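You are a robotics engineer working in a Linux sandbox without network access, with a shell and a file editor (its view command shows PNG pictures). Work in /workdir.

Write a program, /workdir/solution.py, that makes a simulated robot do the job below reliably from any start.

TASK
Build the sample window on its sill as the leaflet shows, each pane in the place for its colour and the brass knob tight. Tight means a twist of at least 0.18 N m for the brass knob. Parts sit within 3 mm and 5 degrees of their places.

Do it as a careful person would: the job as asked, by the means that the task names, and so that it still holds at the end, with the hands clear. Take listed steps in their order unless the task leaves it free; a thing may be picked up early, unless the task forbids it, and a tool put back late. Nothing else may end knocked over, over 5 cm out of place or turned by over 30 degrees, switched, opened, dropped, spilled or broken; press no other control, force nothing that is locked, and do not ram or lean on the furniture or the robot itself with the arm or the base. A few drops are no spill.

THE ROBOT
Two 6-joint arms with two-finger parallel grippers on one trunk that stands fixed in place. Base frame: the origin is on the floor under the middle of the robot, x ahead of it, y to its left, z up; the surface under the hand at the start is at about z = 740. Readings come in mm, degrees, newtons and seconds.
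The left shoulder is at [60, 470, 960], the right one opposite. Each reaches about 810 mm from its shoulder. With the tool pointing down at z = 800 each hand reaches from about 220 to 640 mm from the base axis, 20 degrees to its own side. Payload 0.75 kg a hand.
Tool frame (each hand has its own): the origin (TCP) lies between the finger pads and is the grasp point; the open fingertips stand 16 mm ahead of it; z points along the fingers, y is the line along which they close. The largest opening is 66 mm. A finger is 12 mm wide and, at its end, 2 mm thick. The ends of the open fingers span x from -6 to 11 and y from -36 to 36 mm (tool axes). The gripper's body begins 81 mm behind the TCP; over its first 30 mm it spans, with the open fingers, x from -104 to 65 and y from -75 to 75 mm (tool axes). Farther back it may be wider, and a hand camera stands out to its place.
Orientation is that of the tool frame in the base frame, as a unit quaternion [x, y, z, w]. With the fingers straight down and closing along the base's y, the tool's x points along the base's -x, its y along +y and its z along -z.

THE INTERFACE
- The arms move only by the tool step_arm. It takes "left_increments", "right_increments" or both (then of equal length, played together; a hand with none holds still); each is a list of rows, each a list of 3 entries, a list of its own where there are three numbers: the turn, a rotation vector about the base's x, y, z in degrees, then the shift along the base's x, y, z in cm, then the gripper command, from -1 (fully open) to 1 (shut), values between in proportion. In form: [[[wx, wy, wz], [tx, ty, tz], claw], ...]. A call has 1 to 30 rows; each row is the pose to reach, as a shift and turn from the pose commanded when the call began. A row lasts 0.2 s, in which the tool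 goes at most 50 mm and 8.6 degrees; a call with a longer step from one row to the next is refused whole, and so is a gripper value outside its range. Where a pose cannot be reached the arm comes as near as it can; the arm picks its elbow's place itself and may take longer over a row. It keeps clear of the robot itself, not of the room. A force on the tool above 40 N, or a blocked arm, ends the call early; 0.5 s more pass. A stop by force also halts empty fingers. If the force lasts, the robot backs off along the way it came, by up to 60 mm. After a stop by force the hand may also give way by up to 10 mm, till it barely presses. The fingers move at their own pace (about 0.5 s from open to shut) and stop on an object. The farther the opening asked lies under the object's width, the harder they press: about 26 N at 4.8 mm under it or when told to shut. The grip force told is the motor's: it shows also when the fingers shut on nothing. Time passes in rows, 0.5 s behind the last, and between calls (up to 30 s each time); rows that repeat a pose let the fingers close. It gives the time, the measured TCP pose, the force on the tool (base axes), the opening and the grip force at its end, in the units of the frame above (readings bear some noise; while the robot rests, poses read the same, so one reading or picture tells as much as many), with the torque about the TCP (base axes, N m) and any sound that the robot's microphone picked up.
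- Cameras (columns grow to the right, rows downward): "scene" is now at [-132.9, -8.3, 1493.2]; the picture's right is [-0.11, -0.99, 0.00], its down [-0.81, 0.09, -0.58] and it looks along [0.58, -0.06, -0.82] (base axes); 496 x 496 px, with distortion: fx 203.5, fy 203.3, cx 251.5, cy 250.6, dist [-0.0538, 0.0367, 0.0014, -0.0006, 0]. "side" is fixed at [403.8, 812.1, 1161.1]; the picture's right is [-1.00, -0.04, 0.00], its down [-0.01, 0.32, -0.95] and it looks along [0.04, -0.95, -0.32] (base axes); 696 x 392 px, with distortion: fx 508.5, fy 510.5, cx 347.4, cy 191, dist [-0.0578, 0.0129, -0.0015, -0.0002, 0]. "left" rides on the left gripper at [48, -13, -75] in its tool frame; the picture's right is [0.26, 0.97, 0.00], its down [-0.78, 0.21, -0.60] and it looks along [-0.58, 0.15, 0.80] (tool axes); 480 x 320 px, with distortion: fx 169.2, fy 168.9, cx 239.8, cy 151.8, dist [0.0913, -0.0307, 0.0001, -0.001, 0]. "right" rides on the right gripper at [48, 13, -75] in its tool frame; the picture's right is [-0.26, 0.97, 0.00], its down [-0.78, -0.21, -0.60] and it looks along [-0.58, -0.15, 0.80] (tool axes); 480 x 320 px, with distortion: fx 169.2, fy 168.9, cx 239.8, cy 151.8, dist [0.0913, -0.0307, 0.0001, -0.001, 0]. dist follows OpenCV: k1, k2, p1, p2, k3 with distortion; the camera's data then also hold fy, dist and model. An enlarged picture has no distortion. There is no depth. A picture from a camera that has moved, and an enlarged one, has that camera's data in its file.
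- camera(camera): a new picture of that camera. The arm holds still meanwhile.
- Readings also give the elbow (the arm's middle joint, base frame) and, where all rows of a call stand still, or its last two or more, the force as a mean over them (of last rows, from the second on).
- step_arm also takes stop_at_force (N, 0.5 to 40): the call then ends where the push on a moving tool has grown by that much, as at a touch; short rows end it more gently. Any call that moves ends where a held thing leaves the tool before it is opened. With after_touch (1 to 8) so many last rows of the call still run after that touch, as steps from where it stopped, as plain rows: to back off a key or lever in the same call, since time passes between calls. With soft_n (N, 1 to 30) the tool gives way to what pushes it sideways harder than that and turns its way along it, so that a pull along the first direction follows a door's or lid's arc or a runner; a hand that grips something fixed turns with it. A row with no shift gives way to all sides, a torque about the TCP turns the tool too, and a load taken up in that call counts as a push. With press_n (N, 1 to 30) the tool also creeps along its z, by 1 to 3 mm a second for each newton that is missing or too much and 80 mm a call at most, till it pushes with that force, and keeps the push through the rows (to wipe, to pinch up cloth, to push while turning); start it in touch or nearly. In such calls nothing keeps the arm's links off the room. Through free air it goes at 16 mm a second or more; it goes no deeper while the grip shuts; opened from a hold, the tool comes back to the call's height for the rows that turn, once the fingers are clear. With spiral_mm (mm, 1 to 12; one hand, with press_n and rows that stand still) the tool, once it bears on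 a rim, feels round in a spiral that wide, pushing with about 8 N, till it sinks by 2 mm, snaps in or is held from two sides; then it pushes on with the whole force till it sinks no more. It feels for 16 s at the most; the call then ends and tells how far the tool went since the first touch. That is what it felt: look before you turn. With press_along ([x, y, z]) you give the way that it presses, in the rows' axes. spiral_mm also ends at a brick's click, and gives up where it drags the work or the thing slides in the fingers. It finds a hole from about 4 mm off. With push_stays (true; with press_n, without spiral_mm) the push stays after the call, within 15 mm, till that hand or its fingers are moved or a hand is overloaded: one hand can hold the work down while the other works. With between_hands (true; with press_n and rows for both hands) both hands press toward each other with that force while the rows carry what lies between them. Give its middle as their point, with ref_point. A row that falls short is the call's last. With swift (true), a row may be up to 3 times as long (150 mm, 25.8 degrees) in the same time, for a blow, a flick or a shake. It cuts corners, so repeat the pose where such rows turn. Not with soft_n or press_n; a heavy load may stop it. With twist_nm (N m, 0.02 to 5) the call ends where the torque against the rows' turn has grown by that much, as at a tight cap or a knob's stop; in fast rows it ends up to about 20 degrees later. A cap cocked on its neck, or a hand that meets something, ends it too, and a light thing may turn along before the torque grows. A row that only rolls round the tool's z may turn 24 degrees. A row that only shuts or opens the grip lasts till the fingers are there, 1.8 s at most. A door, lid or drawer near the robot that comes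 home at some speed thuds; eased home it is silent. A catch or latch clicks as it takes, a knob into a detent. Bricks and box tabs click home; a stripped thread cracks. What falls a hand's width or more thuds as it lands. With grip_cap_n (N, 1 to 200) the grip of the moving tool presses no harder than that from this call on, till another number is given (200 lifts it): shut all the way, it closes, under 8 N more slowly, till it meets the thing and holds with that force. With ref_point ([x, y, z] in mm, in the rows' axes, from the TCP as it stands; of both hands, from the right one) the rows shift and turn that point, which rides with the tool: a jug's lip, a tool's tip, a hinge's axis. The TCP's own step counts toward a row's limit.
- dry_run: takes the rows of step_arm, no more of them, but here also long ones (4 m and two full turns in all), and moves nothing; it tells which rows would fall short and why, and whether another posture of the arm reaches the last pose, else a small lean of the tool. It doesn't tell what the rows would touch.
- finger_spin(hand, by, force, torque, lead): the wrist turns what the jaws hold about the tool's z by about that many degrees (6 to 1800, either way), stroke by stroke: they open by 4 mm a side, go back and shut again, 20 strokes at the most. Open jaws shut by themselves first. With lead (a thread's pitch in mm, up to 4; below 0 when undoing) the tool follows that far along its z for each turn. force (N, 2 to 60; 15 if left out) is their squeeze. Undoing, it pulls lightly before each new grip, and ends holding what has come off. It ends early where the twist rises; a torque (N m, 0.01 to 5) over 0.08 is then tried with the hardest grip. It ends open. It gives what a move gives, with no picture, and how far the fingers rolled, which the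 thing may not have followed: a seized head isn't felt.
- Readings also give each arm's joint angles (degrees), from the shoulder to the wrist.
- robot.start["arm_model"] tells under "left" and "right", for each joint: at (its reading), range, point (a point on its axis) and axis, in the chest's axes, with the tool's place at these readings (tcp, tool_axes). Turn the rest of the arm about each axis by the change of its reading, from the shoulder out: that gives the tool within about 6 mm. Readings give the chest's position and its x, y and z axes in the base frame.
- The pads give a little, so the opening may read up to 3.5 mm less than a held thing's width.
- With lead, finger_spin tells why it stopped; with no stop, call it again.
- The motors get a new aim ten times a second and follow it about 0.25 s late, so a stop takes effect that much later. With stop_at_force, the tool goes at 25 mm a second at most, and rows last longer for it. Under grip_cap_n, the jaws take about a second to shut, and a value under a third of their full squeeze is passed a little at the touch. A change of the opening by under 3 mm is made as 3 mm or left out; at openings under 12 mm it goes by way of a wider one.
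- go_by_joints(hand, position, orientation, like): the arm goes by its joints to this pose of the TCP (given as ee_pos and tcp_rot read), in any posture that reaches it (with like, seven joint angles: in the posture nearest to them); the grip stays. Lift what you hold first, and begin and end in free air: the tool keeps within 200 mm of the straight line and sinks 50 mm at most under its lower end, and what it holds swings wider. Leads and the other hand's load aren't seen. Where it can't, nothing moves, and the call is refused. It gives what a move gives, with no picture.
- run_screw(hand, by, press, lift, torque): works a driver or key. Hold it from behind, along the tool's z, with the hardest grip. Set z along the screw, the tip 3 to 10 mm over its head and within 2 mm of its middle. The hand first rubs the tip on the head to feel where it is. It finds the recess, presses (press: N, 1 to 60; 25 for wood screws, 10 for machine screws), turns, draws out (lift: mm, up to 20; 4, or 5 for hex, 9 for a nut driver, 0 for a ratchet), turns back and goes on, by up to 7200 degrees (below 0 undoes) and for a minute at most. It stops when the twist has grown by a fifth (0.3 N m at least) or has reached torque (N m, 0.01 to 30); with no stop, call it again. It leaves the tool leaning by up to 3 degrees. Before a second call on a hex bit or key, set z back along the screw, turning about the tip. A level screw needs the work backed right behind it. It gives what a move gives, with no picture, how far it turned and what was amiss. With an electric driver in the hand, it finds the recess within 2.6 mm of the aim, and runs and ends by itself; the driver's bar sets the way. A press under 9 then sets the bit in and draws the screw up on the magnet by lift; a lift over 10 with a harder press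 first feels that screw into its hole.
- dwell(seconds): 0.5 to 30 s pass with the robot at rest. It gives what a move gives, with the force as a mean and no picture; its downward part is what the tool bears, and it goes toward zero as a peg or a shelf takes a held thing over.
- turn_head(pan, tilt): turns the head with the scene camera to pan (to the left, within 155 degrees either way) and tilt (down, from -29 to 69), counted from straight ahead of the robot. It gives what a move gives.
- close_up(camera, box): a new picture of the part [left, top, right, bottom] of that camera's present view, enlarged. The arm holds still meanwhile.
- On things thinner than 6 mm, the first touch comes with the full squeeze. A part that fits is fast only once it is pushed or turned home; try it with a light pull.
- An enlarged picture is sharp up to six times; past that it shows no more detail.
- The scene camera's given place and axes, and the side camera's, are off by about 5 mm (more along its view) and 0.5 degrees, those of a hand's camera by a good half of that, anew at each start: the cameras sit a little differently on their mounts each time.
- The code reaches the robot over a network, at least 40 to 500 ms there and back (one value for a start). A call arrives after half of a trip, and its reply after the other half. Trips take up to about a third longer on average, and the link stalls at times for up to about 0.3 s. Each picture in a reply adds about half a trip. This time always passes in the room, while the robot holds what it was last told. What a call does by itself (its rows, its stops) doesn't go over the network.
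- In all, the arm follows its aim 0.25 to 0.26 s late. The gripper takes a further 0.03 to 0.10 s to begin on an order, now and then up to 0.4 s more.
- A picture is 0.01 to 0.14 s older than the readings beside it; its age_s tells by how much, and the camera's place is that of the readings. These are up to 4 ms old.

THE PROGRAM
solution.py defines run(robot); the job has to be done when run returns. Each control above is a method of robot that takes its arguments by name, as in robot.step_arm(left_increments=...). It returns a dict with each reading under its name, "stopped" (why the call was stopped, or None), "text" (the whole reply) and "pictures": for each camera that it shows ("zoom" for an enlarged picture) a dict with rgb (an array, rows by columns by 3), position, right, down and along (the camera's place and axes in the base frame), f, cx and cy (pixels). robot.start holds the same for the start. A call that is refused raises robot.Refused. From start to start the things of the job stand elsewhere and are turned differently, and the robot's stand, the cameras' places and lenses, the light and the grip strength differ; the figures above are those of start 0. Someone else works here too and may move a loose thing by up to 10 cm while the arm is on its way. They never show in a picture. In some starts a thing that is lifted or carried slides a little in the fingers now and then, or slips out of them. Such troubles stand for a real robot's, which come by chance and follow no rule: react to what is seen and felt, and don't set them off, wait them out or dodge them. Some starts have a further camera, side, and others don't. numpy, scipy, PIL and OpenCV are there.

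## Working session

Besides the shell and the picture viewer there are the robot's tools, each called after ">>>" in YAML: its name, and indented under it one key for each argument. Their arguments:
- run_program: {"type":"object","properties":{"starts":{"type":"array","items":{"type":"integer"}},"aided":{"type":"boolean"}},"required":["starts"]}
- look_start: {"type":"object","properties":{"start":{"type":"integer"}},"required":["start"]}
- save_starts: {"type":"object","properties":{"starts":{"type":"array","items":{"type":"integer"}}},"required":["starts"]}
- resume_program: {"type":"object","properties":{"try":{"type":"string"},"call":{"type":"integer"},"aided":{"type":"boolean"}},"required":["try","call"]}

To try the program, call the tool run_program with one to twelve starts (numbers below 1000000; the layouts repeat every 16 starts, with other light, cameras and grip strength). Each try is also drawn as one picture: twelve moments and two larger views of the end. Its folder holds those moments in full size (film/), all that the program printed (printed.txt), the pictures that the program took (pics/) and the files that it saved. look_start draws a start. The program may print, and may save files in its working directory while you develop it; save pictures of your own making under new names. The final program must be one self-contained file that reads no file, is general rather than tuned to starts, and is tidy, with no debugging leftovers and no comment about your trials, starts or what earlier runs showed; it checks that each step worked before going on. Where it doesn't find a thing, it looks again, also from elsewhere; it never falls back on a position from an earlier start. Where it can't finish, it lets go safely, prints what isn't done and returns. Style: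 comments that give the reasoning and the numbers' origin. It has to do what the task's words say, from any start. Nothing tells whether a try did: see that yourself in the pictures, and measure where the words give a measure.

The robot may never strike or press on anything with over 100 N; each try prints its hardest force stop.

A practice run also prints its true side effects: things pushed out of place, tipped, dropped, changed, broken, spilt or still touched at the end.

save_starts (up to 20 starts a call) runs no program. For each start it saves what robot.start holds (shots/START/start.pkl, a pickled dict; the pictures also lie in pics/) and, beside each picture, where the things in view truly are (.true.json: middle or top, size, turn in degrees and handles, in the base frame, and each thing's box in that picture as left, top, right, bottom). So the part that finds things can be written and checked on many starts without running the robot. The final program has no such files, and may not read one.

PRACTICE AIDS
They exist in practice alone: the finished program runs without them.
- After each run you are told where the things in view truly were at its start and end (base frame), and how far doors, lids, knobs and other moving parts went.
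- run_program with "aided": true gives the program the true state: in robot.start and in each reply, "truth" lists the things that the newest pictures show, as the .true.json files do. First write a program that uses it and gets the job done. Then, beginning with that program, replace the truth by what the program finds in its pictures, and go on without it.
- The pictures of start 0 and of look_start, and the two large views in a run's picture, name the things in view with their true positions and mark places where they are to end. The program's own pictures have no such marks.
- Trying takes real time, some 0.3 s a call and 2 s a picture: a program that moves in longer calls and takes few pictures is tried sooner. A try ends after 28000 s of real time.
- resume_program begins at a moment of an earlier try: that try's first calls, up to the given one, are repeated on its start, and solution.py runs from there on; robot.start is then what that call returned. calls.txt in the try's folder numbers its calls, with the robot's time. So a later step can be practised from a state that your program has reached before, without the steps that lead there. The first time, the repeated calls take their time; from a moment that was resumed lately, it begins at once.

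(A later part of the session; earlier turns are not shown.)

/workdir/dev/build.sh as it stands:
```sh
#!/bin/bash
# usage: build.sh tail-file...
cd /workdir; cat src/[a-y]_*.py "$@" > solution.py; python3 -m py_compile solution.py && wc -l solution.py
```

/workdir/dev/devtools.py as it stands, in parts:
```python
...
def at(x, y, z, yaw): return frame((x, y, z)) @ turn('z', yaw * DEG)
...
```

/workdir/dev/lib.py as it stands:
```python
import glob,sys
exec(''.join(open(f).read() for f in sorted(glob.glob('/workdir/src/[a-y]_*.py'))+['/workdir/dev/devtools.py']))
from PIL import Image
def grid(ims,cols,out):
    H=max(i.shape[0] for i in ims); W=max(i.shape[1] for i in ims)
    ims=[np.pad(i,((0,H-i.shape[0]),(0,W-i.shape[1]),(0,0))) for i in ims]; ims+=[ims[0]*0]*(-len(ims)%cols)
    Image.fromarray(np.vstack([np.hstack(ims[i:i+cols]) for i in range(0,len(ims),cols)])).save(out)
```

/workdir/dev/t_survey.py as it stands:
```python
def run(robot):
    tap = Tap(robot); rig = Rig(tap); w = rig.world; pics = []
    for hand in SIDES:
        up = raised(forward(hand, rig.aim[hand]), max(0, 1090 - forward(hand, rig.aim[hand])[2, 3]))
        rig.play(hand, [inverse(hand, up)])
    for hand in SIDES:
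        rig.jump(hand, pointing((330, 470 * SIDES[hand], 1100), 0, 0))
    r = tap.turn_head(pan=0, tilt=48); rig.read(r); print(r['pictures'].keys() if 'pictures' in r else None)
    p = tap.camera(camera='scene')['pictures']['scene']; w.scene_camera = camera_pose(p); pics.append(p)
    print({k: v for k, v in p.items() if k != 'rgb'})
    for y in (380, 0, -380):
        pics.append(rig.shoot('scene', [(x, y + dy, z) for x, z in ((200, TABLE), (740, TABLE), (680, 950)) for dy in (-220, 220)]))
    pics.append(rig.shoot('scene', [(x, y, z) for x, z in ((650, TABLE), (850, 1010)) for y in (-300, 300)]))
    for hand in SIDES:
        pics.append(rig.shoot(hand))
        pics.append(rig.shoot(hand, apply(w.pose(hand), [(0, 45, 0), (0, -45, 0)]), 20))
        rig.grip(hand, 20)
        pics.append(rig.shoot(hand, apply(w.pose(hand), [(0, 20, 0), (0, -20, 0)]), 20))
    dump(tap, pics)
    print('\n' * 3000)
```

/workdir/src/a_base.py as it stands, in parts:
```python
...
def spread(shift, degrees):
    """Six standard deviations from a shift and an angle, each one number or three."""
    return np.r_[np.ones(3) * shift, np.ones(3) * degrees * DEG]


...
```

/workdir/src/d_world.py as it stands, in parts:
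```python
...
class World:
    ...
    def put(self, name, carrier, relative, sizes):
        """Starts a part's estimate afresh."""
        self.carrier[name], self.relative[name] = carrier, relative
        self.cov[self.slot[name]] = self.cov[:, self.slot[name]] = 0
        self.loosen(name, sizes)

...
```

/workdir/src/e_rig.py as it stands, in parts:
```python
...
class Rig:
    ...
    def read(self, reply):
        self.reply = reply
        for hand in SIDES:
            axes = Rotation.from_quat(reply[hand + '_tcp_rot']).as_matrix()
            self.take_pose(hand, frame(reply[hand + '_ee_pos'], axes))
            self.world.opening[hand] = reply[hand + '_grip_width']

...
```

View /tmp/a.png

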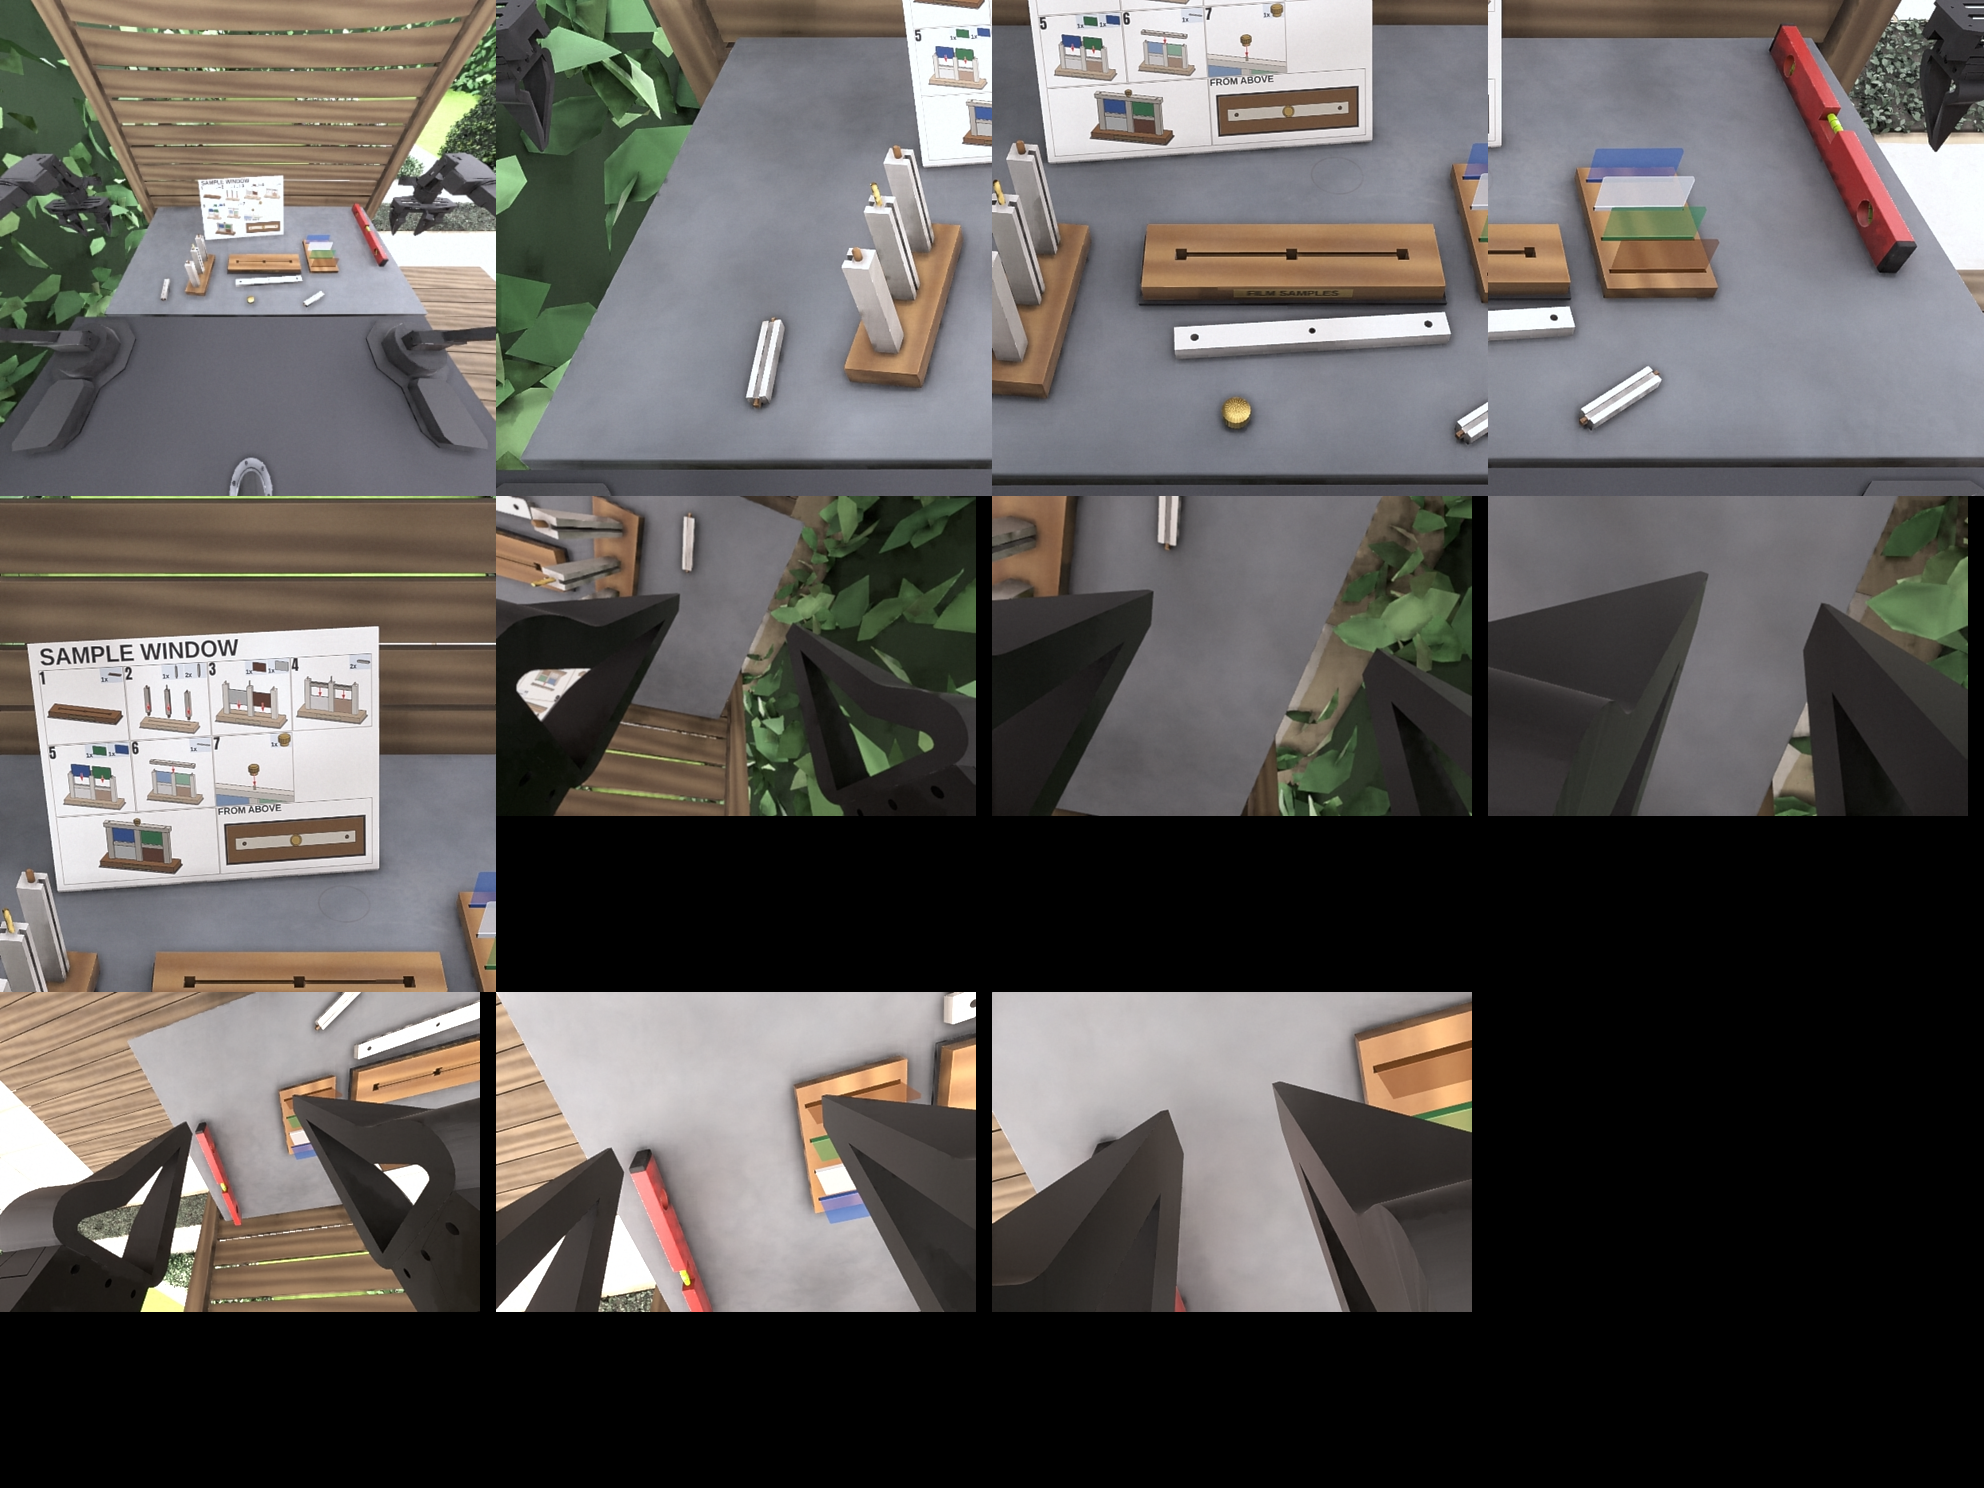

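```bash
cd /workdir; sed -i 's/pointing((330, 470 \* SIDES\[hand\], 1100), 0, 0)/pointing((340, 450 * SIDES[hand], 1100), -55 * DEG * SIDES[hand], 30 * DEG)/; /print(/d' dev/t_survey.py; sed -i 's/r = tap.turn_head(pan=0, tilt=48); rig.read(r);.*//' dev/t_survey.py; python3 - <<'E'
s=open('/workdir/dev/t_survey.py').read()
s=s.replace("    p = tap.camera","    rig.read(tap.turn_head(pan=0, tilt=48))\n    p = tap.camera")
open('/workdir/dev/t_survey.py','w').write(s)
E
cat dev/t_survey.py; dev/build.sh dev/devtools.py dev/t_survey.py
```

```text
def run(robot):
    tap = Tap(robot); rig = Rig(tap); w = rig.world; pics = []
    for hand in SIDES:
        up = raised(forward(hand, rig.aim[hand]), max(0, 1090 - forward(hand, rig.aim[hand])[2, 3]))
        rig.play(hand, [inverse(hand, up)])
    for hand in SIDES:
        rig.jump(hand, pointing((340, 450 * SIDES[hand], 1100), -55 * DEG * SIDES[hand], 30 * DEG))
    rig.read(tap.turn_head(pan=0, tilt=48))
    p = tap.camera(camera='scene')['pictures']['scene']; w.scene_camera = camera_pose(p); pics.append(p)
    for y in (380, 0, -380):
        pics.append(rig.shoot('scene', [(x, y + dy, z) for x, z in ((200, TABLE), (740, TABLE), (680, 950)) for dy in (-220, 220)]))
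    pics.append(rig.shoot('scene', [(x, y, z) for x, z in ((650, TABLE), (850, 1010)) for y in (-300, 300)]))
    for hand in SIDES:
        pics.append(rig.shoot(hand))
        pics.append(rig.shoot(hand, apply(w.pose(hand), [(0, 45, 0), (0, -45, 0)]), 20))
        rig.grip(hand, 20)
        pics.append(rig.shoot(hand, apply(w.pose(hand), [(0, 20, 0), (0, -20, 0)]), 20))
    dump(tap, pics)
850 solution.py
```

>>> run_program:
  starts: [18,19,20,21,22,23,24]

```text
start 18: the program ran to its end; ended at 13 s after 18 calls; force stops 0; side effects: none; picture: runs/008_start18/film.png
truly, at the start (base frame, mm): window stile middle [546.0, 335.0, 837.0], turned -97.0 degrees; window mullion middle [476.0, 344.0, 845.0], turned -97.0 degrees; window stile middle [407.0, 353.0, 837.0], turned 83.0 degrees; frosted pane middle [468.0, -258.0, 781.0], turned -93.0 degrees; bronze pane middle [368.0, -252.0, 781.0], turned -93.0 degrees; tinted pane middle [518.0, -261.0, 781.0], turned -93.0 degrees; solar pane middle [418.0, -255.0, 781.0], turned -93.0 degrees; glazing bar middle [248.0, 105.0, 748.0], turned 88.0 degrees; glazing bar middle [247.0, -49.0, 748.0], turned 95.0 degrees; head rail middle [339.0, 7.0, 749.0], turned -84.0 degrees; brass knob middle [307.0, 211.0, 752.0], turned -129.0 degrees; pane block middle [443.0, -257.0, 750.0], turned -93.0 degrees; window sill middle [475.0, 40.0, 755.0], turned -90.0 degrees; post block middle [476.0, 344.0, 754.0], turned -97.0 degrees; leaflet middle [711.0, 24.0, 873.0], turned -95.0 degrees
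truly, at the end (base frame, mm): window stile middle [546.0, 335.0, 837.0], turned -97.0 degrees; window mullion middle [476.0, 344.0, 845.0], turned -97.0 degrees; window stile middle [407.0, 353.0, 837.0], turned 83.0 degrees; frosted pane middle [468.0, -258.0, 781.0], turned -93.0 degrees; bronze pane middle [368.0, -252.0, 781.0], turned -93.0 degrees; tinted pane middle [518.0, -261.0, 781.0], turned -93.0 degrees; solar pane middle [418.0, -255.0, 781.0], turned -93.0 degrees; glazing bar middle [248.0, 105.0, 748.0], turned 88.0 degrees; glazing bar middle [247.0, -49.0, 748.0], turned 95.0 degrees; head rail middle [339.0, 7.0, 749.0], turned -84.0 degrees; brass knob middle [307.0, 211.0, 752.0], turned -129.0 degrees; post block middle [476.0, 344.0, 754.0], turned -97.0 degrees; pane block middle [443.0, -257.0, 750.0], turned -93.0 degrees

start 19: the program crashed; ended at 0 s after 0 calls; force stops 0; side effects: none; picture: runs/008_start19/film.png
truly, at the start (base frame, mm): window stile middle [644.0, 289.0, 837.0], turned -60.0 degrees; window mullion middle [583.0, 254.0, 845.0], turned -60.0 degrees; window stile middle [523.0, 219.0, 837.0], turned 120.0 degrees; frosted pane middle [533.0, -392.0, 781.0], turned -66.0 degrees; bronze pane middle [442.0, -434.0, 781.0], turned -66.0 degrees; tinted pane middle [579.0, -372.0, 781.0], turned -66.0 degrees; solar pane middle [488.0, -413.0, 781.0], turned -66.0 degrees; glazing bar middle [299.0, -149.0, 748.0], turned -97.0 degrees; glazing bar middle [365.0, -93.0, 748.0], turned -94.0 degrees; head rail middle [418.0, -72.0, 749.0], turned -90.0 degrees; brass knob middle [400.0, -264.0, 752.0], turned -63.0 degrees; window sill middle [525.0, -60.0, 755.0], turned -90.0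 degrees; pane block middle [511.0, -403.0, 750.0], turned -66.0 degrees; post block middle [583.0, 254.0, 754.0], turned -60.0 degrees
truly, at the end (base frame, mm): window stile middle [644.0, 289.0, 837.0], turned -60.0 degrees; window mullion middle [583.0, 254.0, 845.0], turned -60.0 degrees; window stile middle [523.0, 219.0, 837.0], turned 120.0 degrees; frosted pane middle [533.0, -392.0, 781.0], turned -66.0 degrees; bronze pane middle [442.0, -434.0, 781.0], turned -66.0 degrees; tinted pane middle [579.0, -372.0, 781.0], turned -66.0 degrees; solar pane middle [488.0, -413.0, 781.0], turned -66.0 degrees; glazing bar middle [299.0, -149.0, 748.0], turned -97.0 degrees; glazing bar middle [365.0, -93.0, 748.0], turned -94.0 degrees; head rail middle [418.0, -72.0, 749.0], turned -90.0 degrees; brass knob middle [400.0, -264.0, 752.0], turned -63.0 degrees; window sill middle [525.0, -60.0, 755.0], turned -90.0 degrees; pane block middle [511.0, -403.0, 750.0], turned -66.0 degrees; post block middle [583.0, 254.0, 754.0], turned -60.0 degrees
Traceback (most recent call last):
  File "solution.py", line 837, in run
    rig.play(hand, [inverse(hand, up)])
    ~~~~~~~~^^^^^^^^^^^^^^^^^^^^^^^^^^^
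  File "solution.py", line 690, in play
    step = gap(forward(hand, steps[-1]), forward(hand, aim))
                                         ~~~~~~~^^^^^^^^^^^
  File "solution.py", line 113, in forward
    return chain(hand, q)[-1]
           ~~~~~^^^^^^^^^
  File "solution.py", line 106, in chain
    for step, axis, angle in zip(JOINT_STEPS, JOINT_AXES, q):
                             ~~~^^^^^^^^^^^^^^^^^^^^^^^^^^^^
TypeError: 'NoneType' object is not iterable

start 20: the program ran to its end; ended at 18 s after 18 calls; force stops 0; side effects: none; picture: runs/008_start20/film.png
truly, at the start (base frame, mm): window stile middle [496.0, 308.0, 837.0], turned -82.0 degrees; window mullion middle [427.0, 298.0, 845.0], turned -82.0 degrees; window stile middle [358.0, 289.0, 837.0], turned 98.0 degrees; frosted pane middle [441.0, -285.0, 781.0], turned -89.0 degrees; bronze pane middle [341.0, -287.0, 781.0], turned -89.0 degrees; tinted pane middle [491.0, -285.0, 781.0], turned -89.0 degrees; solar pane middle [391.0, -286.0, 781.0], turned -89.0 degrees; glazing bar middle [315.0, 415.0, 748.0], turned -7.0 degrees; glazing bar middle [362.0, -162.0, 748.0], turned 180.0 degrees; head rail middle [300.0, 27.0, 749.0], turned -93.0 degrees; brass knob middle [538.0, 20.0, 752.0], turned 44.0 degrees; window sill middle [425.0, 40.0, 755.0], turned -90.0 degrees; post block middle [427.0, 298.0, 754.0], turned -82.0 degrees; pane block middle [416.0, -286.0, 750.0], turned -89.0 degrees; leaflet middle [712.0, -64.0, 873.0], turned -78.0 degrees
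truly, at the end (base frame, mm): window stile middle [496.0, 308.0, 837.0], turned -82.0 degrees; window mullion middle [427.0, 298.0, 845.0], turned -82.0 degrees; window stile middle [358.0, 289.0, 837.0], turned 98.0 degrees; frosted pane middle [441.0, -285.0, 781.0], turned -89.0 degrees; bronze pane middle [341.0, -287.0, 781.0], turned -89.0 degrees; tinted pane middle [491.0, -285.0, 781.0], turned -89.0 degrees; solar pane middle [391.0, -286.0, 781.0], turned -89.0 degrees; glazing bar middle [315.0, 415.0, 748.0], turned -7.0 degrees; glazing bar middle [362.0, -162.0, 748.0], turned 180.0 degrees; head rail middle [300.0, 27.0, 749.0], turned -93.0 degrees; brass knob middle [538.0, 20.0, 752.0], turned 44.0 degrees; post block middle [427.0, 298.0, 754.0], turned -82.0 degrees; pane block middle [416.0, -286.0, 750.0], turned -89.0 degrees

start 21: the program ran to its end; ended at 18 s after 18 calls; force stops 0; side effects: none; picture: runs/008_start21/film.png
truly, at the start (base frame, mm): window stile middle [633.0, 176.0, 837.0], turned -108.0 degrees; window mullion middle [567.0, 198.0, 845.0], turned -108.0 degrees; window stile middle [500.0, 221.0, 837.0], turned 72.0 degrees; frosted pane middle [564.0, -423.0, 781.0], turned -123.0 degrees; bronze pane middle [481.0, -368.0, 781.0], turned -123.0 degrees; tinted pane middle [606.0, -450.0, 781.0], turned -123.0 degrees; solar pane middle [523.0, -395.0, 781.0], turned -123.0 degrees; glazing bar middle [386.0, 156.0, 748.0], turned -84.0 degrees; glazing bar middle [346.0, -315.0, 748.0], turned 36.0 degrees; head rail middle [420.0, -93.0, 749.0], turned -85.0 degrees; brass knob middle [359.0, -22.0, 752.0], turned 170.0 degrees; pane block middle [543.0, -409.0, 750.0],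 turned -123.0 degrees; window sill middle [525.0, -60.0, 755.0], turned -90.0 degrees
truly, at the end (base frame, mm): window stile middle [633.0, 176.0, 837.0], turned -108.0 degrees; window mullion middle [567.0, 198.0, 845.0], turned -108.0 degrees; window stile middle [500.0, 221.0, 837.0], turned 72.0 degrees; frosted pane middle [564.0, -423.0, 781.0], turned -123.0 degrees; bronze pane middle [481.0, -368.0, 781.0], turned -123.0 degrees; tinted pane middle [606.0, -450.0, 781.0], turned -123.0 degrees; solar pane middle [523.0, -395.0, 781.0], turned -123.0 degrees; glazing bar middle [386.0, 156.0, 748.0], turned -84.0 degrees; glazing bar middle [346.0, -315.0, 748.0], turned 36.0 degrees; head rail middle [420.0, -93.0, 749.0], turned -85.0 degrees; brass knob middle [359.0, -22.0, 752.0], turned 170.0 degrees; pane block middle [543.0, -409.0, 750.0], turned -123.0 degrees

start 22: the program ran to its end; ended at 16 s after 18 calls; force stops 0; side effects: none; picture: runs/008_start22/film.png
truly, at the start (base frame, mm): window stile middle [462.0, 373.0, 837.0], turned -72.0 degrees; window mullion middle [395.0, 352.0, 845.0], turned -72.0 degrees; window stile middle [329.0, 331.0, 837.0], turned 108.0 degrees; frosted pane middle [399.0, -254.0, 781.0], turned -90.0 degrees; bronze pane middle [299.0, -254.0, 781.0], turned -90.0 degrees; tinted pane middle [449.0, -254.0, 781.0], turned -90.0 degrees; solar pane middle [349.0, -254.0, 781.0], turned -90.0 degrees; glazing bar middle [229.0, 68.0, 748.0], turned 78.0 degrees; glazing bar middle [322.0, -133.0, 748.0], turned 23.0 degrees; head rail middle [311.0, 98.0, 749.0], turned -94.0 degrees; brass knob middle [551.0, 77.0, 752.0], turned 95.0 degrees; window sill middle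 [425.0, 90.0, 755.0], turned -90.0 degrees; pane block middle [374.0, -254.0, 750.0], turned -90.0 degrees; post block middle [395.0, 352.0, 754.0], turned -72.0 degrees; leaflet middle [722.0, 168.0, 873.0], turned -102.0 degrees
truly, at the end (base frame, mm): window stile middle [462.0, 373.0, 837.0], turned -72.0 degrees; window mullion middle [395.0, 352.0, 845.0], turned -72.0 degrees; window stile middle [329.0, 331.0, 837.0], turned 108.0 degrees; frosted pane middle [399.0, -254.0, 781.0], turned -90.0 degrees; bronze pane middle [299.0, -254.0, 781.0], turned -90.0 degrees; tinted pane middle [449.0, -254.0, 781.0], turned -90.0 degrees; solar pane middle [349.0, -254.0, 781.0], turned -90.0 degrees; glazing bar middle [229.0, 68.0, 748.0], turned 78.0 degrees; glazing bar middle [322.0, -133.0, 748.0], turned 23.0 degrees; head rail middle [311.0, 98.0, 749.0], turned -94.0 degrees; brass knob middle [551.0, 77.0, 752.0], turned 95.0 degrees; post block middle [395.0, 352.0, 754.0], turned -72.0 degrees; pane block middle [374.0, -254.0, 750.0], turned -90.0 degrees; spirit level middle [640.0, -480.0, 766.0], turned -2.0 degrees

start 23: the program ran to its end; ended at 17 s after 18 calls; force stops 0; side effects: none; picture: runs/008_start23/film.png
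truly, at the start (base frame, mm): window stile middle [569.0, 196.0, 837.0], turned -73.0 degrees; window mullion middle [503.0, 176.0, 845.0], turned -73.0 degrees; window stile middle [436.0, 155.0, 837.0], turned 107.0 degrees; frosted pane middle [570.0, -405.0, 781.0], turned -72.0 degrees; bronze pane middle [475.0, -436.0, 781.0], turned -72.0 degrees; tinted pane middle [617.0, -389.0, 781.0], turned -72.0 degrees; solar pane middle [522.0, -420.0, 781.0], turned -72.0 degrees; glazing bar middle [282.0, -97.0, 748.0], turned -77.0 degrees; glazing bar middle [582.0, -158.0, 748.0], turned -100.0 degrees; head rail middle [361.0, -74.0, 749.0], turned 92.0 degrees; brass knob middle [573.0, 4.0, 752.0], turned -34.0 degrees; post block middle [503.0, 176.0, 754.0], turned -73.0 degrees; window sill middle [475.0, -110.0, 755.0], turned -90.0 degrees; pane block middle [546.0, -413.0, 750.0], turned -72.0 degrees
truly, at the end (base frame, mm): window stile middle [569.0, 196.0, 837.0], turned -73.0 degrees; window mullion middle [503.0, 176.0, 845.0], turned -73.0 degrees; window stile middle [436.0, 155.0, 837.0], turned 107.0 degrees; frosted pane middle [570.0, -405.0, 781.0], turned -72.0 degrees; bronze pane middle [475.0, -436.0, 781.0], turned -72.0 degrees; tinted pane middle [617.0, -389.0, 781.0], turned -72.0 degrees; solar pane middle [522.0, -420.0, 781.0], turned -72.0 degrees; glazing bar middle [282.0, -97.0, 748.0], turned -77.0 degrees; glazing bar middle [582.0, -158.0, 748.0], turned -100.0 degrees; head rail middle [361.0, -74.0, 749.0], turned 92.0 degrees; brass knob middle [573.0, 4.0, 752.0], turned -34.0 degrees; pane block middle [546.0, -413.0, 750.0], turned -72.0 degrees

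start 24: the program ran to its end; ended at 19 s after 18 calls; force stops 0; side effects: none; picture: runs/008_start24/film.png
truly, at the start (base frame, mm): window stile middle [555.0, 230.0, 837.0], turned -104.0 degrees; window mullion middle [487.0, 247.0, 845.0], turned -104.0 degrees; window stile middle [419.0, 264.0, 837.0], turned 76.0 degrees; frosted pane middle [634.0, -348.0, 781.0], turned -97.0 degrees; bronze pane middle [534.0, -336.0, 781.0], turned -97.0 degrees; tinted pane middle [683.0, -354.0, 781.0], turned -97.0 degrees; solar pane middle [584.0, -342.0, 781.0], turned -97.0 degrees; glazing bar middle [401.0, 106.0, 748.0], turned 87.0 degrees; glazing bar middle [380.0, -116.0, 748.0], turned -102.0 degrees; head rail middle [457.0, -20.0, 749.0], turned -94.0 degrees; brass knob middle [677.0, -183.0, 752.0], turned 49.0 degrees; post block middle [487.0, 247.0, 754.0], turned -104.0 degrees; pane block middle [609.0, -345.0, 750.0], turned -97.0 degrees; window sill middle [575.0, -60.0, 755.0], turned -90.0 degrees
truly, at the end (base frame, mm): window stile middle [555.0, 230.0, 837.0], turned -104.0 degrees; window mullion middle [487.0, 247.0, 845.0], turned -104.0 degrees; window stile middle [419.0, 264.0, 837.0], turned 76.0 degrees; frosted pane middle [634.0, -348.0, 781.0], turned -97.0 degrees; bronze pane middle [534.0, -336.0, 781.0], turned -97.0 degrees; tinted pane middle [683.0, -354.0, 781.0], turned -97.0 degrees; solar pane middle [584.0, -342.0, 781.0], turned -97.0 degrees; glazing bar middle [401.0, 106.0, 748.0], turned 87.0 degrees; glazing bar middle [380.0, -116.0, 748.0], turned -102.0 degrees; head rail middle [457.0, -20.0, 749.0], turned -94.0 degrees; brass knob middle [677.0, -183.0, 752.0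], turned 49.0 degrees; post block middle [487.0, 247.0, 754.0], turned -104.0 degrees; pane block middle [609.0, -345.0, 750.0], turned -97.0 degrees
```

>>> run_program:
  starts: [25,26,27,28,29,30,31]

```text
start 25: the program ran to its end; ended at 11 s after 18 calls; force stops 0; side effects: none; picture: runs/009_start25/film.png
truly, at the start (base frame, mm): window stile middle [505.0, 191.0, 837.0], turned -103.0 degrees; window mullion middle [436.0, 206.0, 845.0], turned -103.0 degrees; window stile middle [368.0, 222.0, 837.0], turned 77.0 degrees; frosted pane middle [623.0, -443.0, 781.0], turned -67.0 degrees; bronze pane middle [531.0, -483.0, 781.0], turned -67.0 degrees; tinted pane middle [669.0, -423.0, 781.0], turned -67.0 degrees; solar pane middle [577.0, -463.0, 781.0], turned -67.0 degrees; glazing bar middle [629.0, -88.0, 748.0], turned 98.0 degrees; glazing bar middle [438.0, -549.0, 748.0], turned -83.0 degrees; head rail middle [410.0, -112.0, 749.0], turned -99.0 degrees; brass knob middle [392.0, -370.0, 752.0], turned 35.0 degrees; pane block middle [600.0, -453.0, 750.0], turned -67.0 degrees
truly, at the end (base frame, mm): window stile middle [505.0, 191.0, 837.0], turned -103.0 degrees; window mullion middle [436.0, 206.0, 845.0], turned -103.0 degrees; window stile middle [368.0, 222.0, 837.0], turned 77.0 degrees; frosted pane middle [623.0, -443.0, 781.0], turned -67.0 degrees; bronze pane middle [531.0, -483.0, 781.0], turned -67.0 degrees; tinted pane middle [669.0, -423.0, 781.0], turned -67.0 degrees; solar pane middle [577.0, -463.0, 781.0], turned -67.0 degrees; glazing bar middle [629.0, -88.0, 748.0], turned 98.0 degrees; glazing bar middle [438.0, -549.0, 748.0], turned -83.0 degrees; head rail middle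 [410.0, -112.0, 749.0], turned -99.0 degrees; brass knob middle [392.0, -370.0, 752.0], turned 35.0 degrees; pane block middle [600.0, -453.0, 750.0], turned -67.0 degrees; post block middle [436.0, 206.0, 754.0], turned -103.0 degrees

start 26: the program ran to its end; ended at 19 s after 18 calls; force stops 0; side effects: none; picture: runs/009_start26/film.png
truly, at the start (base frame, mm): window stile middle [392.0, 329.0, 837.0], turned -67.0 degrees; window mullion middle [327.0, 303.0, 845.0], turned -67.0 degrees; window stile middle [263.0, 276.0, 837.0], turned 113.0 degrees; frosted pane middle [443.0, -353.0, 781.0], turned -83.0 degrees; bronze pane middle [344.0, -366.0, 781.0], turned -83.0 degrees; tinted pane middle [493.0, -347.0, 781.0], turned -83.0 degrees; solar pane middle [393.0, -360.0, 781.0], turned -83.0 degrees; glazing bar middle [581.0, 205.0, 748.0], turned -51.0 degrees; glazing bar middle [272.0, -196.0, 748.0], turned -2.0 degrees; head rail middle [302.0, -6.0, 749.0], turned -86.0 degrees; brass knob middle [544.0, -69.0, 752.0], turned -143.0 degrees; window sill middle [425.0, -10.0, 755.0], turned -90.0 degrees; post block middle [327.0, 303.0, 754.0], turned -67.0 degrees; pane block middle [418.0, -357.0, 750.0], turned -83.0 degrees; leaflet middle [720.0, -94.0, 873.0], turned -91.0 degrees
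truly, at the end (base frame, mm): window stile middle [392.0, 329.0, 837.0], turned -67.0 degrees; window mullion middle [327.0, 303.0, 845.0], turned -67.0 degrees; window stile middle [263.0, 276.0, 837.0], turned 113.0 degrees; frosted pane middle [443.0, -353.0, 781.0], turned -83.0 degrees; bronze pane middle [344.0, -366.0, 781.0], turned -83.0 degrees; tinted pane middle [493.0, -347.0, 781.0], turned -83.0 degrees; solar pane middle [393.0, -360.0, 781.0], turned -83.0 degrees; glazing bar middle [581.0, 205.0, 748.0], turned -51.0 degrees; glazing bar middle [272.0, -196.0, 748.0], turned -2.0 degrees; head rail middle [302.0, -6.0, 749.0], turned -86.0 degrees; brass knob middle [544.0, -69.0, 752.0], turned -143.0 degrees; pane block middle [418.0, -357.0, 750.0], turned -83.0 degrees; post block middle [327.0, 303.0, 754.0], turned -67.0 degrees

start 27: the program ran to its end; ended at 12 s after 18 calls; force stops 0; side effects: none; picture: runs/009_start27/film.png
truly, at the start (base frame, mm): window stile middle [476.0, 401.0, 837.0], turned -93.0 degrees; window mullion middle [406.0, 405.0, 845.0], turned -93.0 degrees; window stile middle [336.0, 408.0, 837.0], turned 87.0 degrees; frosted pane middle [610.0, -188.0, 781.0], turned -80.0 degrees; bronze pane middle [511.0, -206.0, 781.0], turned -80.0 degrees; tinted pane middle [659.0, -179.0, 781.0], turned -80.0 degrees; solar pane middle [561.0, -197.0, 781.0], turned -80.0 degrees; glazing bar middle [314.0, 232.0, 748.0], turned 114.0 degrees; glazing bar middle [400.0, -129.0, 748.0], turned 0.0 degrees; head rail middle [416.0, 110.0, 749.0], turned -98.0 degrees; brass knob middle [636.0, 255.0, 752.0], turned 148.0 degrees; post block middle [406.0, 405.0, 754.0], turned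 -93.0 degrees; window sill middle [525.0, 90.0, 755.0], turned -90.0 degrees
truly, at the end (base frame, mm): window stile middle [476.0, 401.0, 837.0], turned -93.0 degrees; window mullion middle [406.0, 405.0, 845.0], turned -93.0 degrees; window stile middle [336.0, 408.0, 837.0], turned 87.0 degrees; frosted pane middle [610.0, -188.0, 781.0], turned -80.0 degrees; bronze pane middle [511.0, -206.0, 781.0], turned -80.0 degrees; tinted pane middle [659.0, -179.0, 781.0], turned -80.0 degrees; solar pane middle [561.0, -197.0, 781.0], turned -80.0 degrees; glazing bar middle [314.0, 232.0, 748.0], turned 114.0 degrees; glazing bar middle [400.0, -129.0, 748.0], turned 0.0 degrees; head rail middle [416.0, 110.0, 749.0], turned -98.0 degrees; brass knob middle [636.0, 255.0, 752.0], turned 148.0 degrees; post block middle [406.0, 405.0, 754.0], turned -93.0 degrees

start 28: the program ran to its end; ended at 16 s after 18 calls; force stops 0; side effects: none; picture: runs/009_start28/film.png
truly, at the start (base frame, mm): window stile middle [726.0, 315.0, 837.0], turned -112.0 degrees; window mullion middle [661.0, 342.0, 845.0], turned -112.0 degrees; window stile middle [597.0, 368.0, 837.0], turned 68.0 degrees; frosted pane middle [612.0, -246.0, 781.0], turned -57.0 degrees; bronze pane middle [528.0, -301.0, 781.0], turned -57.0 degrees; tinted pane middle [654.0, -219.0, 781.0], turned -57.0 degrees; solar pane middle [570.0, -274.0, 781.0], turned -57.0 degrees; glazing bar middle [395.0, 82.0, 748.0], turned 143.0 degrees; glazing bar middle [397.0, -151.0, 748.0], turned 24.0 degrees; head rail middle [480.0, 85.0, 749.0], turned -92.0 degrees; brass knob middle [393.0, -22.0, 752.0], turned 153.0 degrees
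truly, at the end (base frame, mm): window stile middle [726.0, 315.0, 837.0], turned -112.0 degrees; window mullion middle [661.0, 342.0, 845.0], turned -112.0 degrees; window stile middle [597.0, 368.0, 837.0], turned 68.0 degrees; frosted pane middle [612.0, -246.0, 781.0], turned -57.0 degrees; bronze pane middle [528.0, -301.0, 781.0], turned -57.0 degrees; tinted pane middle [654.0, -219.0, 781.0], turned -57.0 degrees; solar pane middle [570.0, -274.0, 781.0], turned -57.0 degrees; glazing bar middle [395.0, 82.0, 748.0], turned 143.0 degrees; glazing bar middle [397.0, -151.0, 748.0], turned 24.0 degrees; head rail middle [480.0, 85.0, 749.0], turned -92.0 degrees; brass knob middle [393.0, -22.0, 752.0], turned 153.0 degrees

start 29: the program ran to its end; ended at 13 s after 18 calls; force stops 0; side effects: none; picture: runs/009_start29/film.png
truly, at the start (base frame, mm): window stile middle [573.0, 324.0, 837.0], turned -93.0 degrees; window mullion middle [503.0, 328.0, 845.0], turned -93.0 degrees; window stile middle [433.0, 332.0, 837.0], turned 87.0 degrees; frosted pane middle [422.0, -286.0, 781.0], turned -65.0 degrees; bronze pane middle [331.0, -328.0, 781.0], turned -65.0 degrees; tinted pane middle [467.0, -264.0, 781.0], turned -65.0 degrees; solar pane middle [376.0, -307.0, 781.0], turned -65.0 degrees; glazing bar middle [234.0, 22.0, 748.0], turned -116.0 degrees; glazing bar middle [559.0, -126.0, 748.0], turned 40.0 degrees; head rail middle [312.0, 104.0, 749.0], turned 94.0 degrees; brass knob middle [326.0, 410.0, 752.0], turned 152.0 degrees; window sill middle [425.0, 40.0, 755.0], turned -90.0 degrees; pane block middle [399.0, -296.0, 750.0], turned -65.0 degrees; post block middle [503.0, 328.0, 754.0], turned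 -93.0 degrees
truly, at the end (base frame, mm): window stile middle [573.0, 324.0, 837.0], turned -93.0 degrees; window mullion middle [503.0, 328.0, 845.0], turned -93.0 degrees; window stile middle [433.0, 332.0, 837.0], turned 87.0 degrees; frosted pane middle [422.0, -286.0, 781.0], turned -65.0 degrees; bronze pane middle [331.0, -328.0, 781.0], turned -65.0 degrees; tinted pane middle [467.0, -264.0, 781.0], turned -65.0 degrees; solar pane middle [376.0, -307.0, 781.0], turned -65.0 degrees; glazing bar middle [234.0, 22.0, 748.0], turned -116.0 degrees; glazing bar middle [559.0, -126.0, 748.0], turned 40.0 degrees; head rail middle [312.0, 104.0, 749.0], turned 94.0 degrees; brass knob middle [326.0, 410.0, 752.0], turned 152.0 degrees; pane block middle [399.0, -296.0, 750.0], turned -65.0 degrees; post block middle [503.0, 328.0, 754.0], turned -93.0 degrees; spirit level middle [640.0, -530.0, 766.0], turned -2.0 degrees

start 30: the program ran to its end; ended at 13 s after 18 calls; force stops 0; side effects: none; picture: runs/009_start30/film.png
truly, at the start (base frame, mm): window stile middle [393.0, 389.0, 837.0], turned -73.0 degrees; window mullion middle [326.0, 369.0, 845.0], turned -73.0 degrees; window stile middle [259.0, 348.0, 837.0], turned 107.0 degrees; frosted pane middle [491.0, -222.0, 781.0], turned -116.0 degrees; bronze pane middle [401.0, -179.0, 781.0], turned -116.0 degrees; tinted pane middle [536.0, -244.0, 781.0], turned -116.0 degrees; solar pane middle [446.0, -200.0, 781.0], turned -116.0 degrees; glazing bar middle [570.0, 310.0, 748.0], turned -128.0 degrees; glazing bar middle [310.0, -134.0, 748.0], turned -87.0 degrees; head rail middle [306.0, 116.0, 749.0], turned -92.0 degrees; brass knob middle [228.0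, -188.0, 752.0], turned -137.0 degrees; window sill middle [425.0, 90.0, 755.0], turned -90.0 degrees; pane block middle [469.0, -211.0, 750.0], turned -116.0 degrees; post block middle [326.0, 369.0, 754.0], turned -73.0 degrees
truly, at the end (base frame, mm): window stile middle [393.0, 389.0, 837.0], turned -73.0 degrees; window mullion middle [326.0, 369.0, 845.0], turned -73.0 degrees; window stile middle [259.0, 348.0, 837.0], turned 107.0 degrees; frosted pane middle [491.0, -222.0, 781.0], turned -116.0 degrees; bronze pane middle [401.0, -179.0, 781.0], turned -116.0 degrees; tinted pane middle [536.0, -244.0, 781.0], turned -116.0 degrees; solar pane middle [446.0, -200.0, 781.0], turned -116.0 degrees; glazing bar middle [570.0, 310.0, 748.0], turned -128.0 degrees; glazing bar middle [310.0, -134.0, 748.0], turned -87.0 degrees; head rail middle [306.0, 116.0, 749.0], turned -92.0 degrees; brass knob middle [228.0, -188.0, 752.0], turned -137.0 degrees; post block middle [326.0, 369.0, 754.0], turned -73.0 degrees; pane block middle [469.0, -211.0, 750.0], turned -116.0 degrees; spirit level middle [640.0, -480.0, 766.0], turned -2.0 degrees

start 31: the program ran to its end; ended at 14 s after 18 calls; force stops 0; side effects: none; picture: runs/009_start31/film.png
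truly, at the start (base frame, mm): window stile middle [651.0, 331.0, 837.0], turned -74.0 degrees; window mullion middle [583.0, 312.0, 845.0], turned -74.0 degrees; window stile middle [516.0, 293.0, 837.0], turned 106.0 degrees; frosted pane middle [651.0, -319.0, 781.0], turned -80.0 degrees; bronze pane middle [552.0, -337.0, 781.0], turned -80.0 degrees; tinted pane middle [700.0, -310.0, 781.0], turned -80.0 degrees; solar pane middle [602.0, -328.0, 781.0], turned -80.0 degrees; glazing bar middle [387.0, 123.0, 748.0], turned -123.0 degrees; glazing bar middle [402.0, -252.0, 748.0], turned -72.0 degrees; head rail middle [464.0, -103.0, 749.0], turned 91.0 degrees; brass knob middle [392.0, -44.0, 752.0], turned 14.0 degrees; window sill middle [575.0, -10.0, 755.0], turned -90.0 degrees; pane block middle [626.0, -323.0, 750.0], turned -80.0 degrees; post block middle [583.0, 312.0, 754.0], turned -74.0 degrees
truly, at the end (base frame, mm): window stile middle [651.0, 331.0, 837.0], turned -74.0 degrees; window mullion middle [583.0, 312.0, 845.0], turned -74.0 degrees; window stile middle [516.0, 293.0, 837.0], turned 106.0 degrees; frosted pane middle [651.0, -319.0, 781.0], turned -80.0 degrees; bronze pane middle [552.0, -337.0, 781.0], turned -80.0 degrees; tinted pane middle [700.0, -310.0, 781.0], turned -80.0 degrees; solar pane middle [602.0, -328.0, 781.0], turned -80.0 degrees; glazing bar middle [387.0, 123.0, 748.0], turned -123.0 degrees; glazing bar middle [402.0, -252.0, 748.0], turned -72.0 degrees; head rail middle [464.0, -103.0, 749.0], turned 91.0 degrees; brass knob middle [392.0, -44.0, 752.0], turned 14.0 degrees; post block middle [583.0, 312.0, 754.0], turned -74.0 degrees
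```

```bash
cd /workdir; cat > dev/layouts.py <<'E'
# sill, post block, pane block, rail, bar, bar, knob
LAY = {
0:((525,-10),(577,264,-80),(538,-294,-88),(427,-16,-96),(359,83,-92),(336,-92,-134),(412,176)),
1:((475,-60),(419,223,-96),(529,-334,-90),(381,-78,-86),(340,367,-174),(294,-259,122),(287,2)),
2:((475,40),(476,344,-97),(443,-257,-93),(339,7,-84),(248,105,88),(247,-49,95),(307,211)),
3:((525,-60),(583,254,-60),(511,-403,-66),(418,-72,-90),(299,-149,-97),(365,-93,-94),(400,-264)),
4:((425,40),(427,298,-82),(416,-286,-89),(300,27,-93),(315,415,-7),(362,-162,180),(538,20)),
5:((525,-60),(567,198,-108),(543,-409,-123),(420,-93,-85),(386,156,-84),(346,-315,36),(359,-22)),
6:((425,90),(395,352,-72),(374,-254,-90),(311,98,-94),(229,68,78),(322,-133,23),(551,77)),
7:((475,-110),(503,176,-73),(546,-413,-72),(361,-74,92),(282,-97,-77),(582,-158,-100),(573,4)),
8:((575,-60),(487,247,-104),(609,-345,-97),(457,-20,-94),(401,106,87),(380,-116,-102),(677,-183)),
9:((525,-110),(436,206,-103),(600,-453,-67),(410,-112,-99),(629,-88,98),(438,-549,-83),(392,-370)),
10:((425,-10),(327,303,-67),(418,-357,-83),(302,-6,-86),(581,205,-51),(272,-196,-2),(544,-69)),
11:((525,90),(406,405,-93),(585,-192.5,-80),(416,110,-98),(314,232,114),(400,-129,0),(636,255)),
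12:((575,40),(661,342,-112),(591,-260,-57),(480,85,-92),(395,82,143),(397,-151,24),(393,-22)),
13:((425,40),(503,328,-93),(399,-296,-65),(312,104,94),(234,22,-116),(559,-126,40),(326,410)),
14:((425,90),(326,369,-73),(469,-211,-116),(306,116,-92),(570,310,-128),(310,-134,-87),(228,-188)),
15:((575,-10),(583,312,-74),(626,-323,-80),(464,-103,91),(387,123,-123),(402,-252,-72),(392,-44))}
def layout_poses(k):
    s,pb,nb,r,b1,b2,kn=LAY[k%16]; P={}
    P['sill']=at(*s,770,-90); P['post block']=B=at(*pb[:2],768,pb[2]); P['pane block']=N=at(*nb[:2],760,nb[2])
    P['near stile']=B@at(0,-70,0,180); P['mullion']=B; P['far stile']=B@at(0,70,0,0)
    for c,y in zip(('bronze','green','frosted','blue'),(-75,-25,25,75)): P[c]=N@at(0,y,21,0)
    P['rail']=at(*r[:2],749,r[2]); P['first bar']=at(*b1[:2],748,b1[2]); P['second bar']=at(*b2[:2],748,b2[2]); P['knob']=at(*kn,740,0)
    return P
def from_layout(world,k):
    for n,T in layout_poses(k).items(): world.put(n,None,T,spread((3,3,.4),(.15,.15,2)))
E
cat > /tmp/a.py <<'E'
exec(open('/workdir/dev/lib.py').read())
ims=[]
for f in sorted(glob.glob('runs/00[789]_start*/log.pkl'),key=lambda f:int(f.split('start')[1][:2])):
    L=pickle.load(open(f,'rb')); ims.append(L['extra'][4]['rgb'][100:420].copy()); cv2.putText(ims[-1],f[14:16],(5,25),0,.8,(255,0,255),2)
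grid(ims,4,'/tmp/a.png')
E
python3 /tmp/a.py
```

```text
(no output)
```

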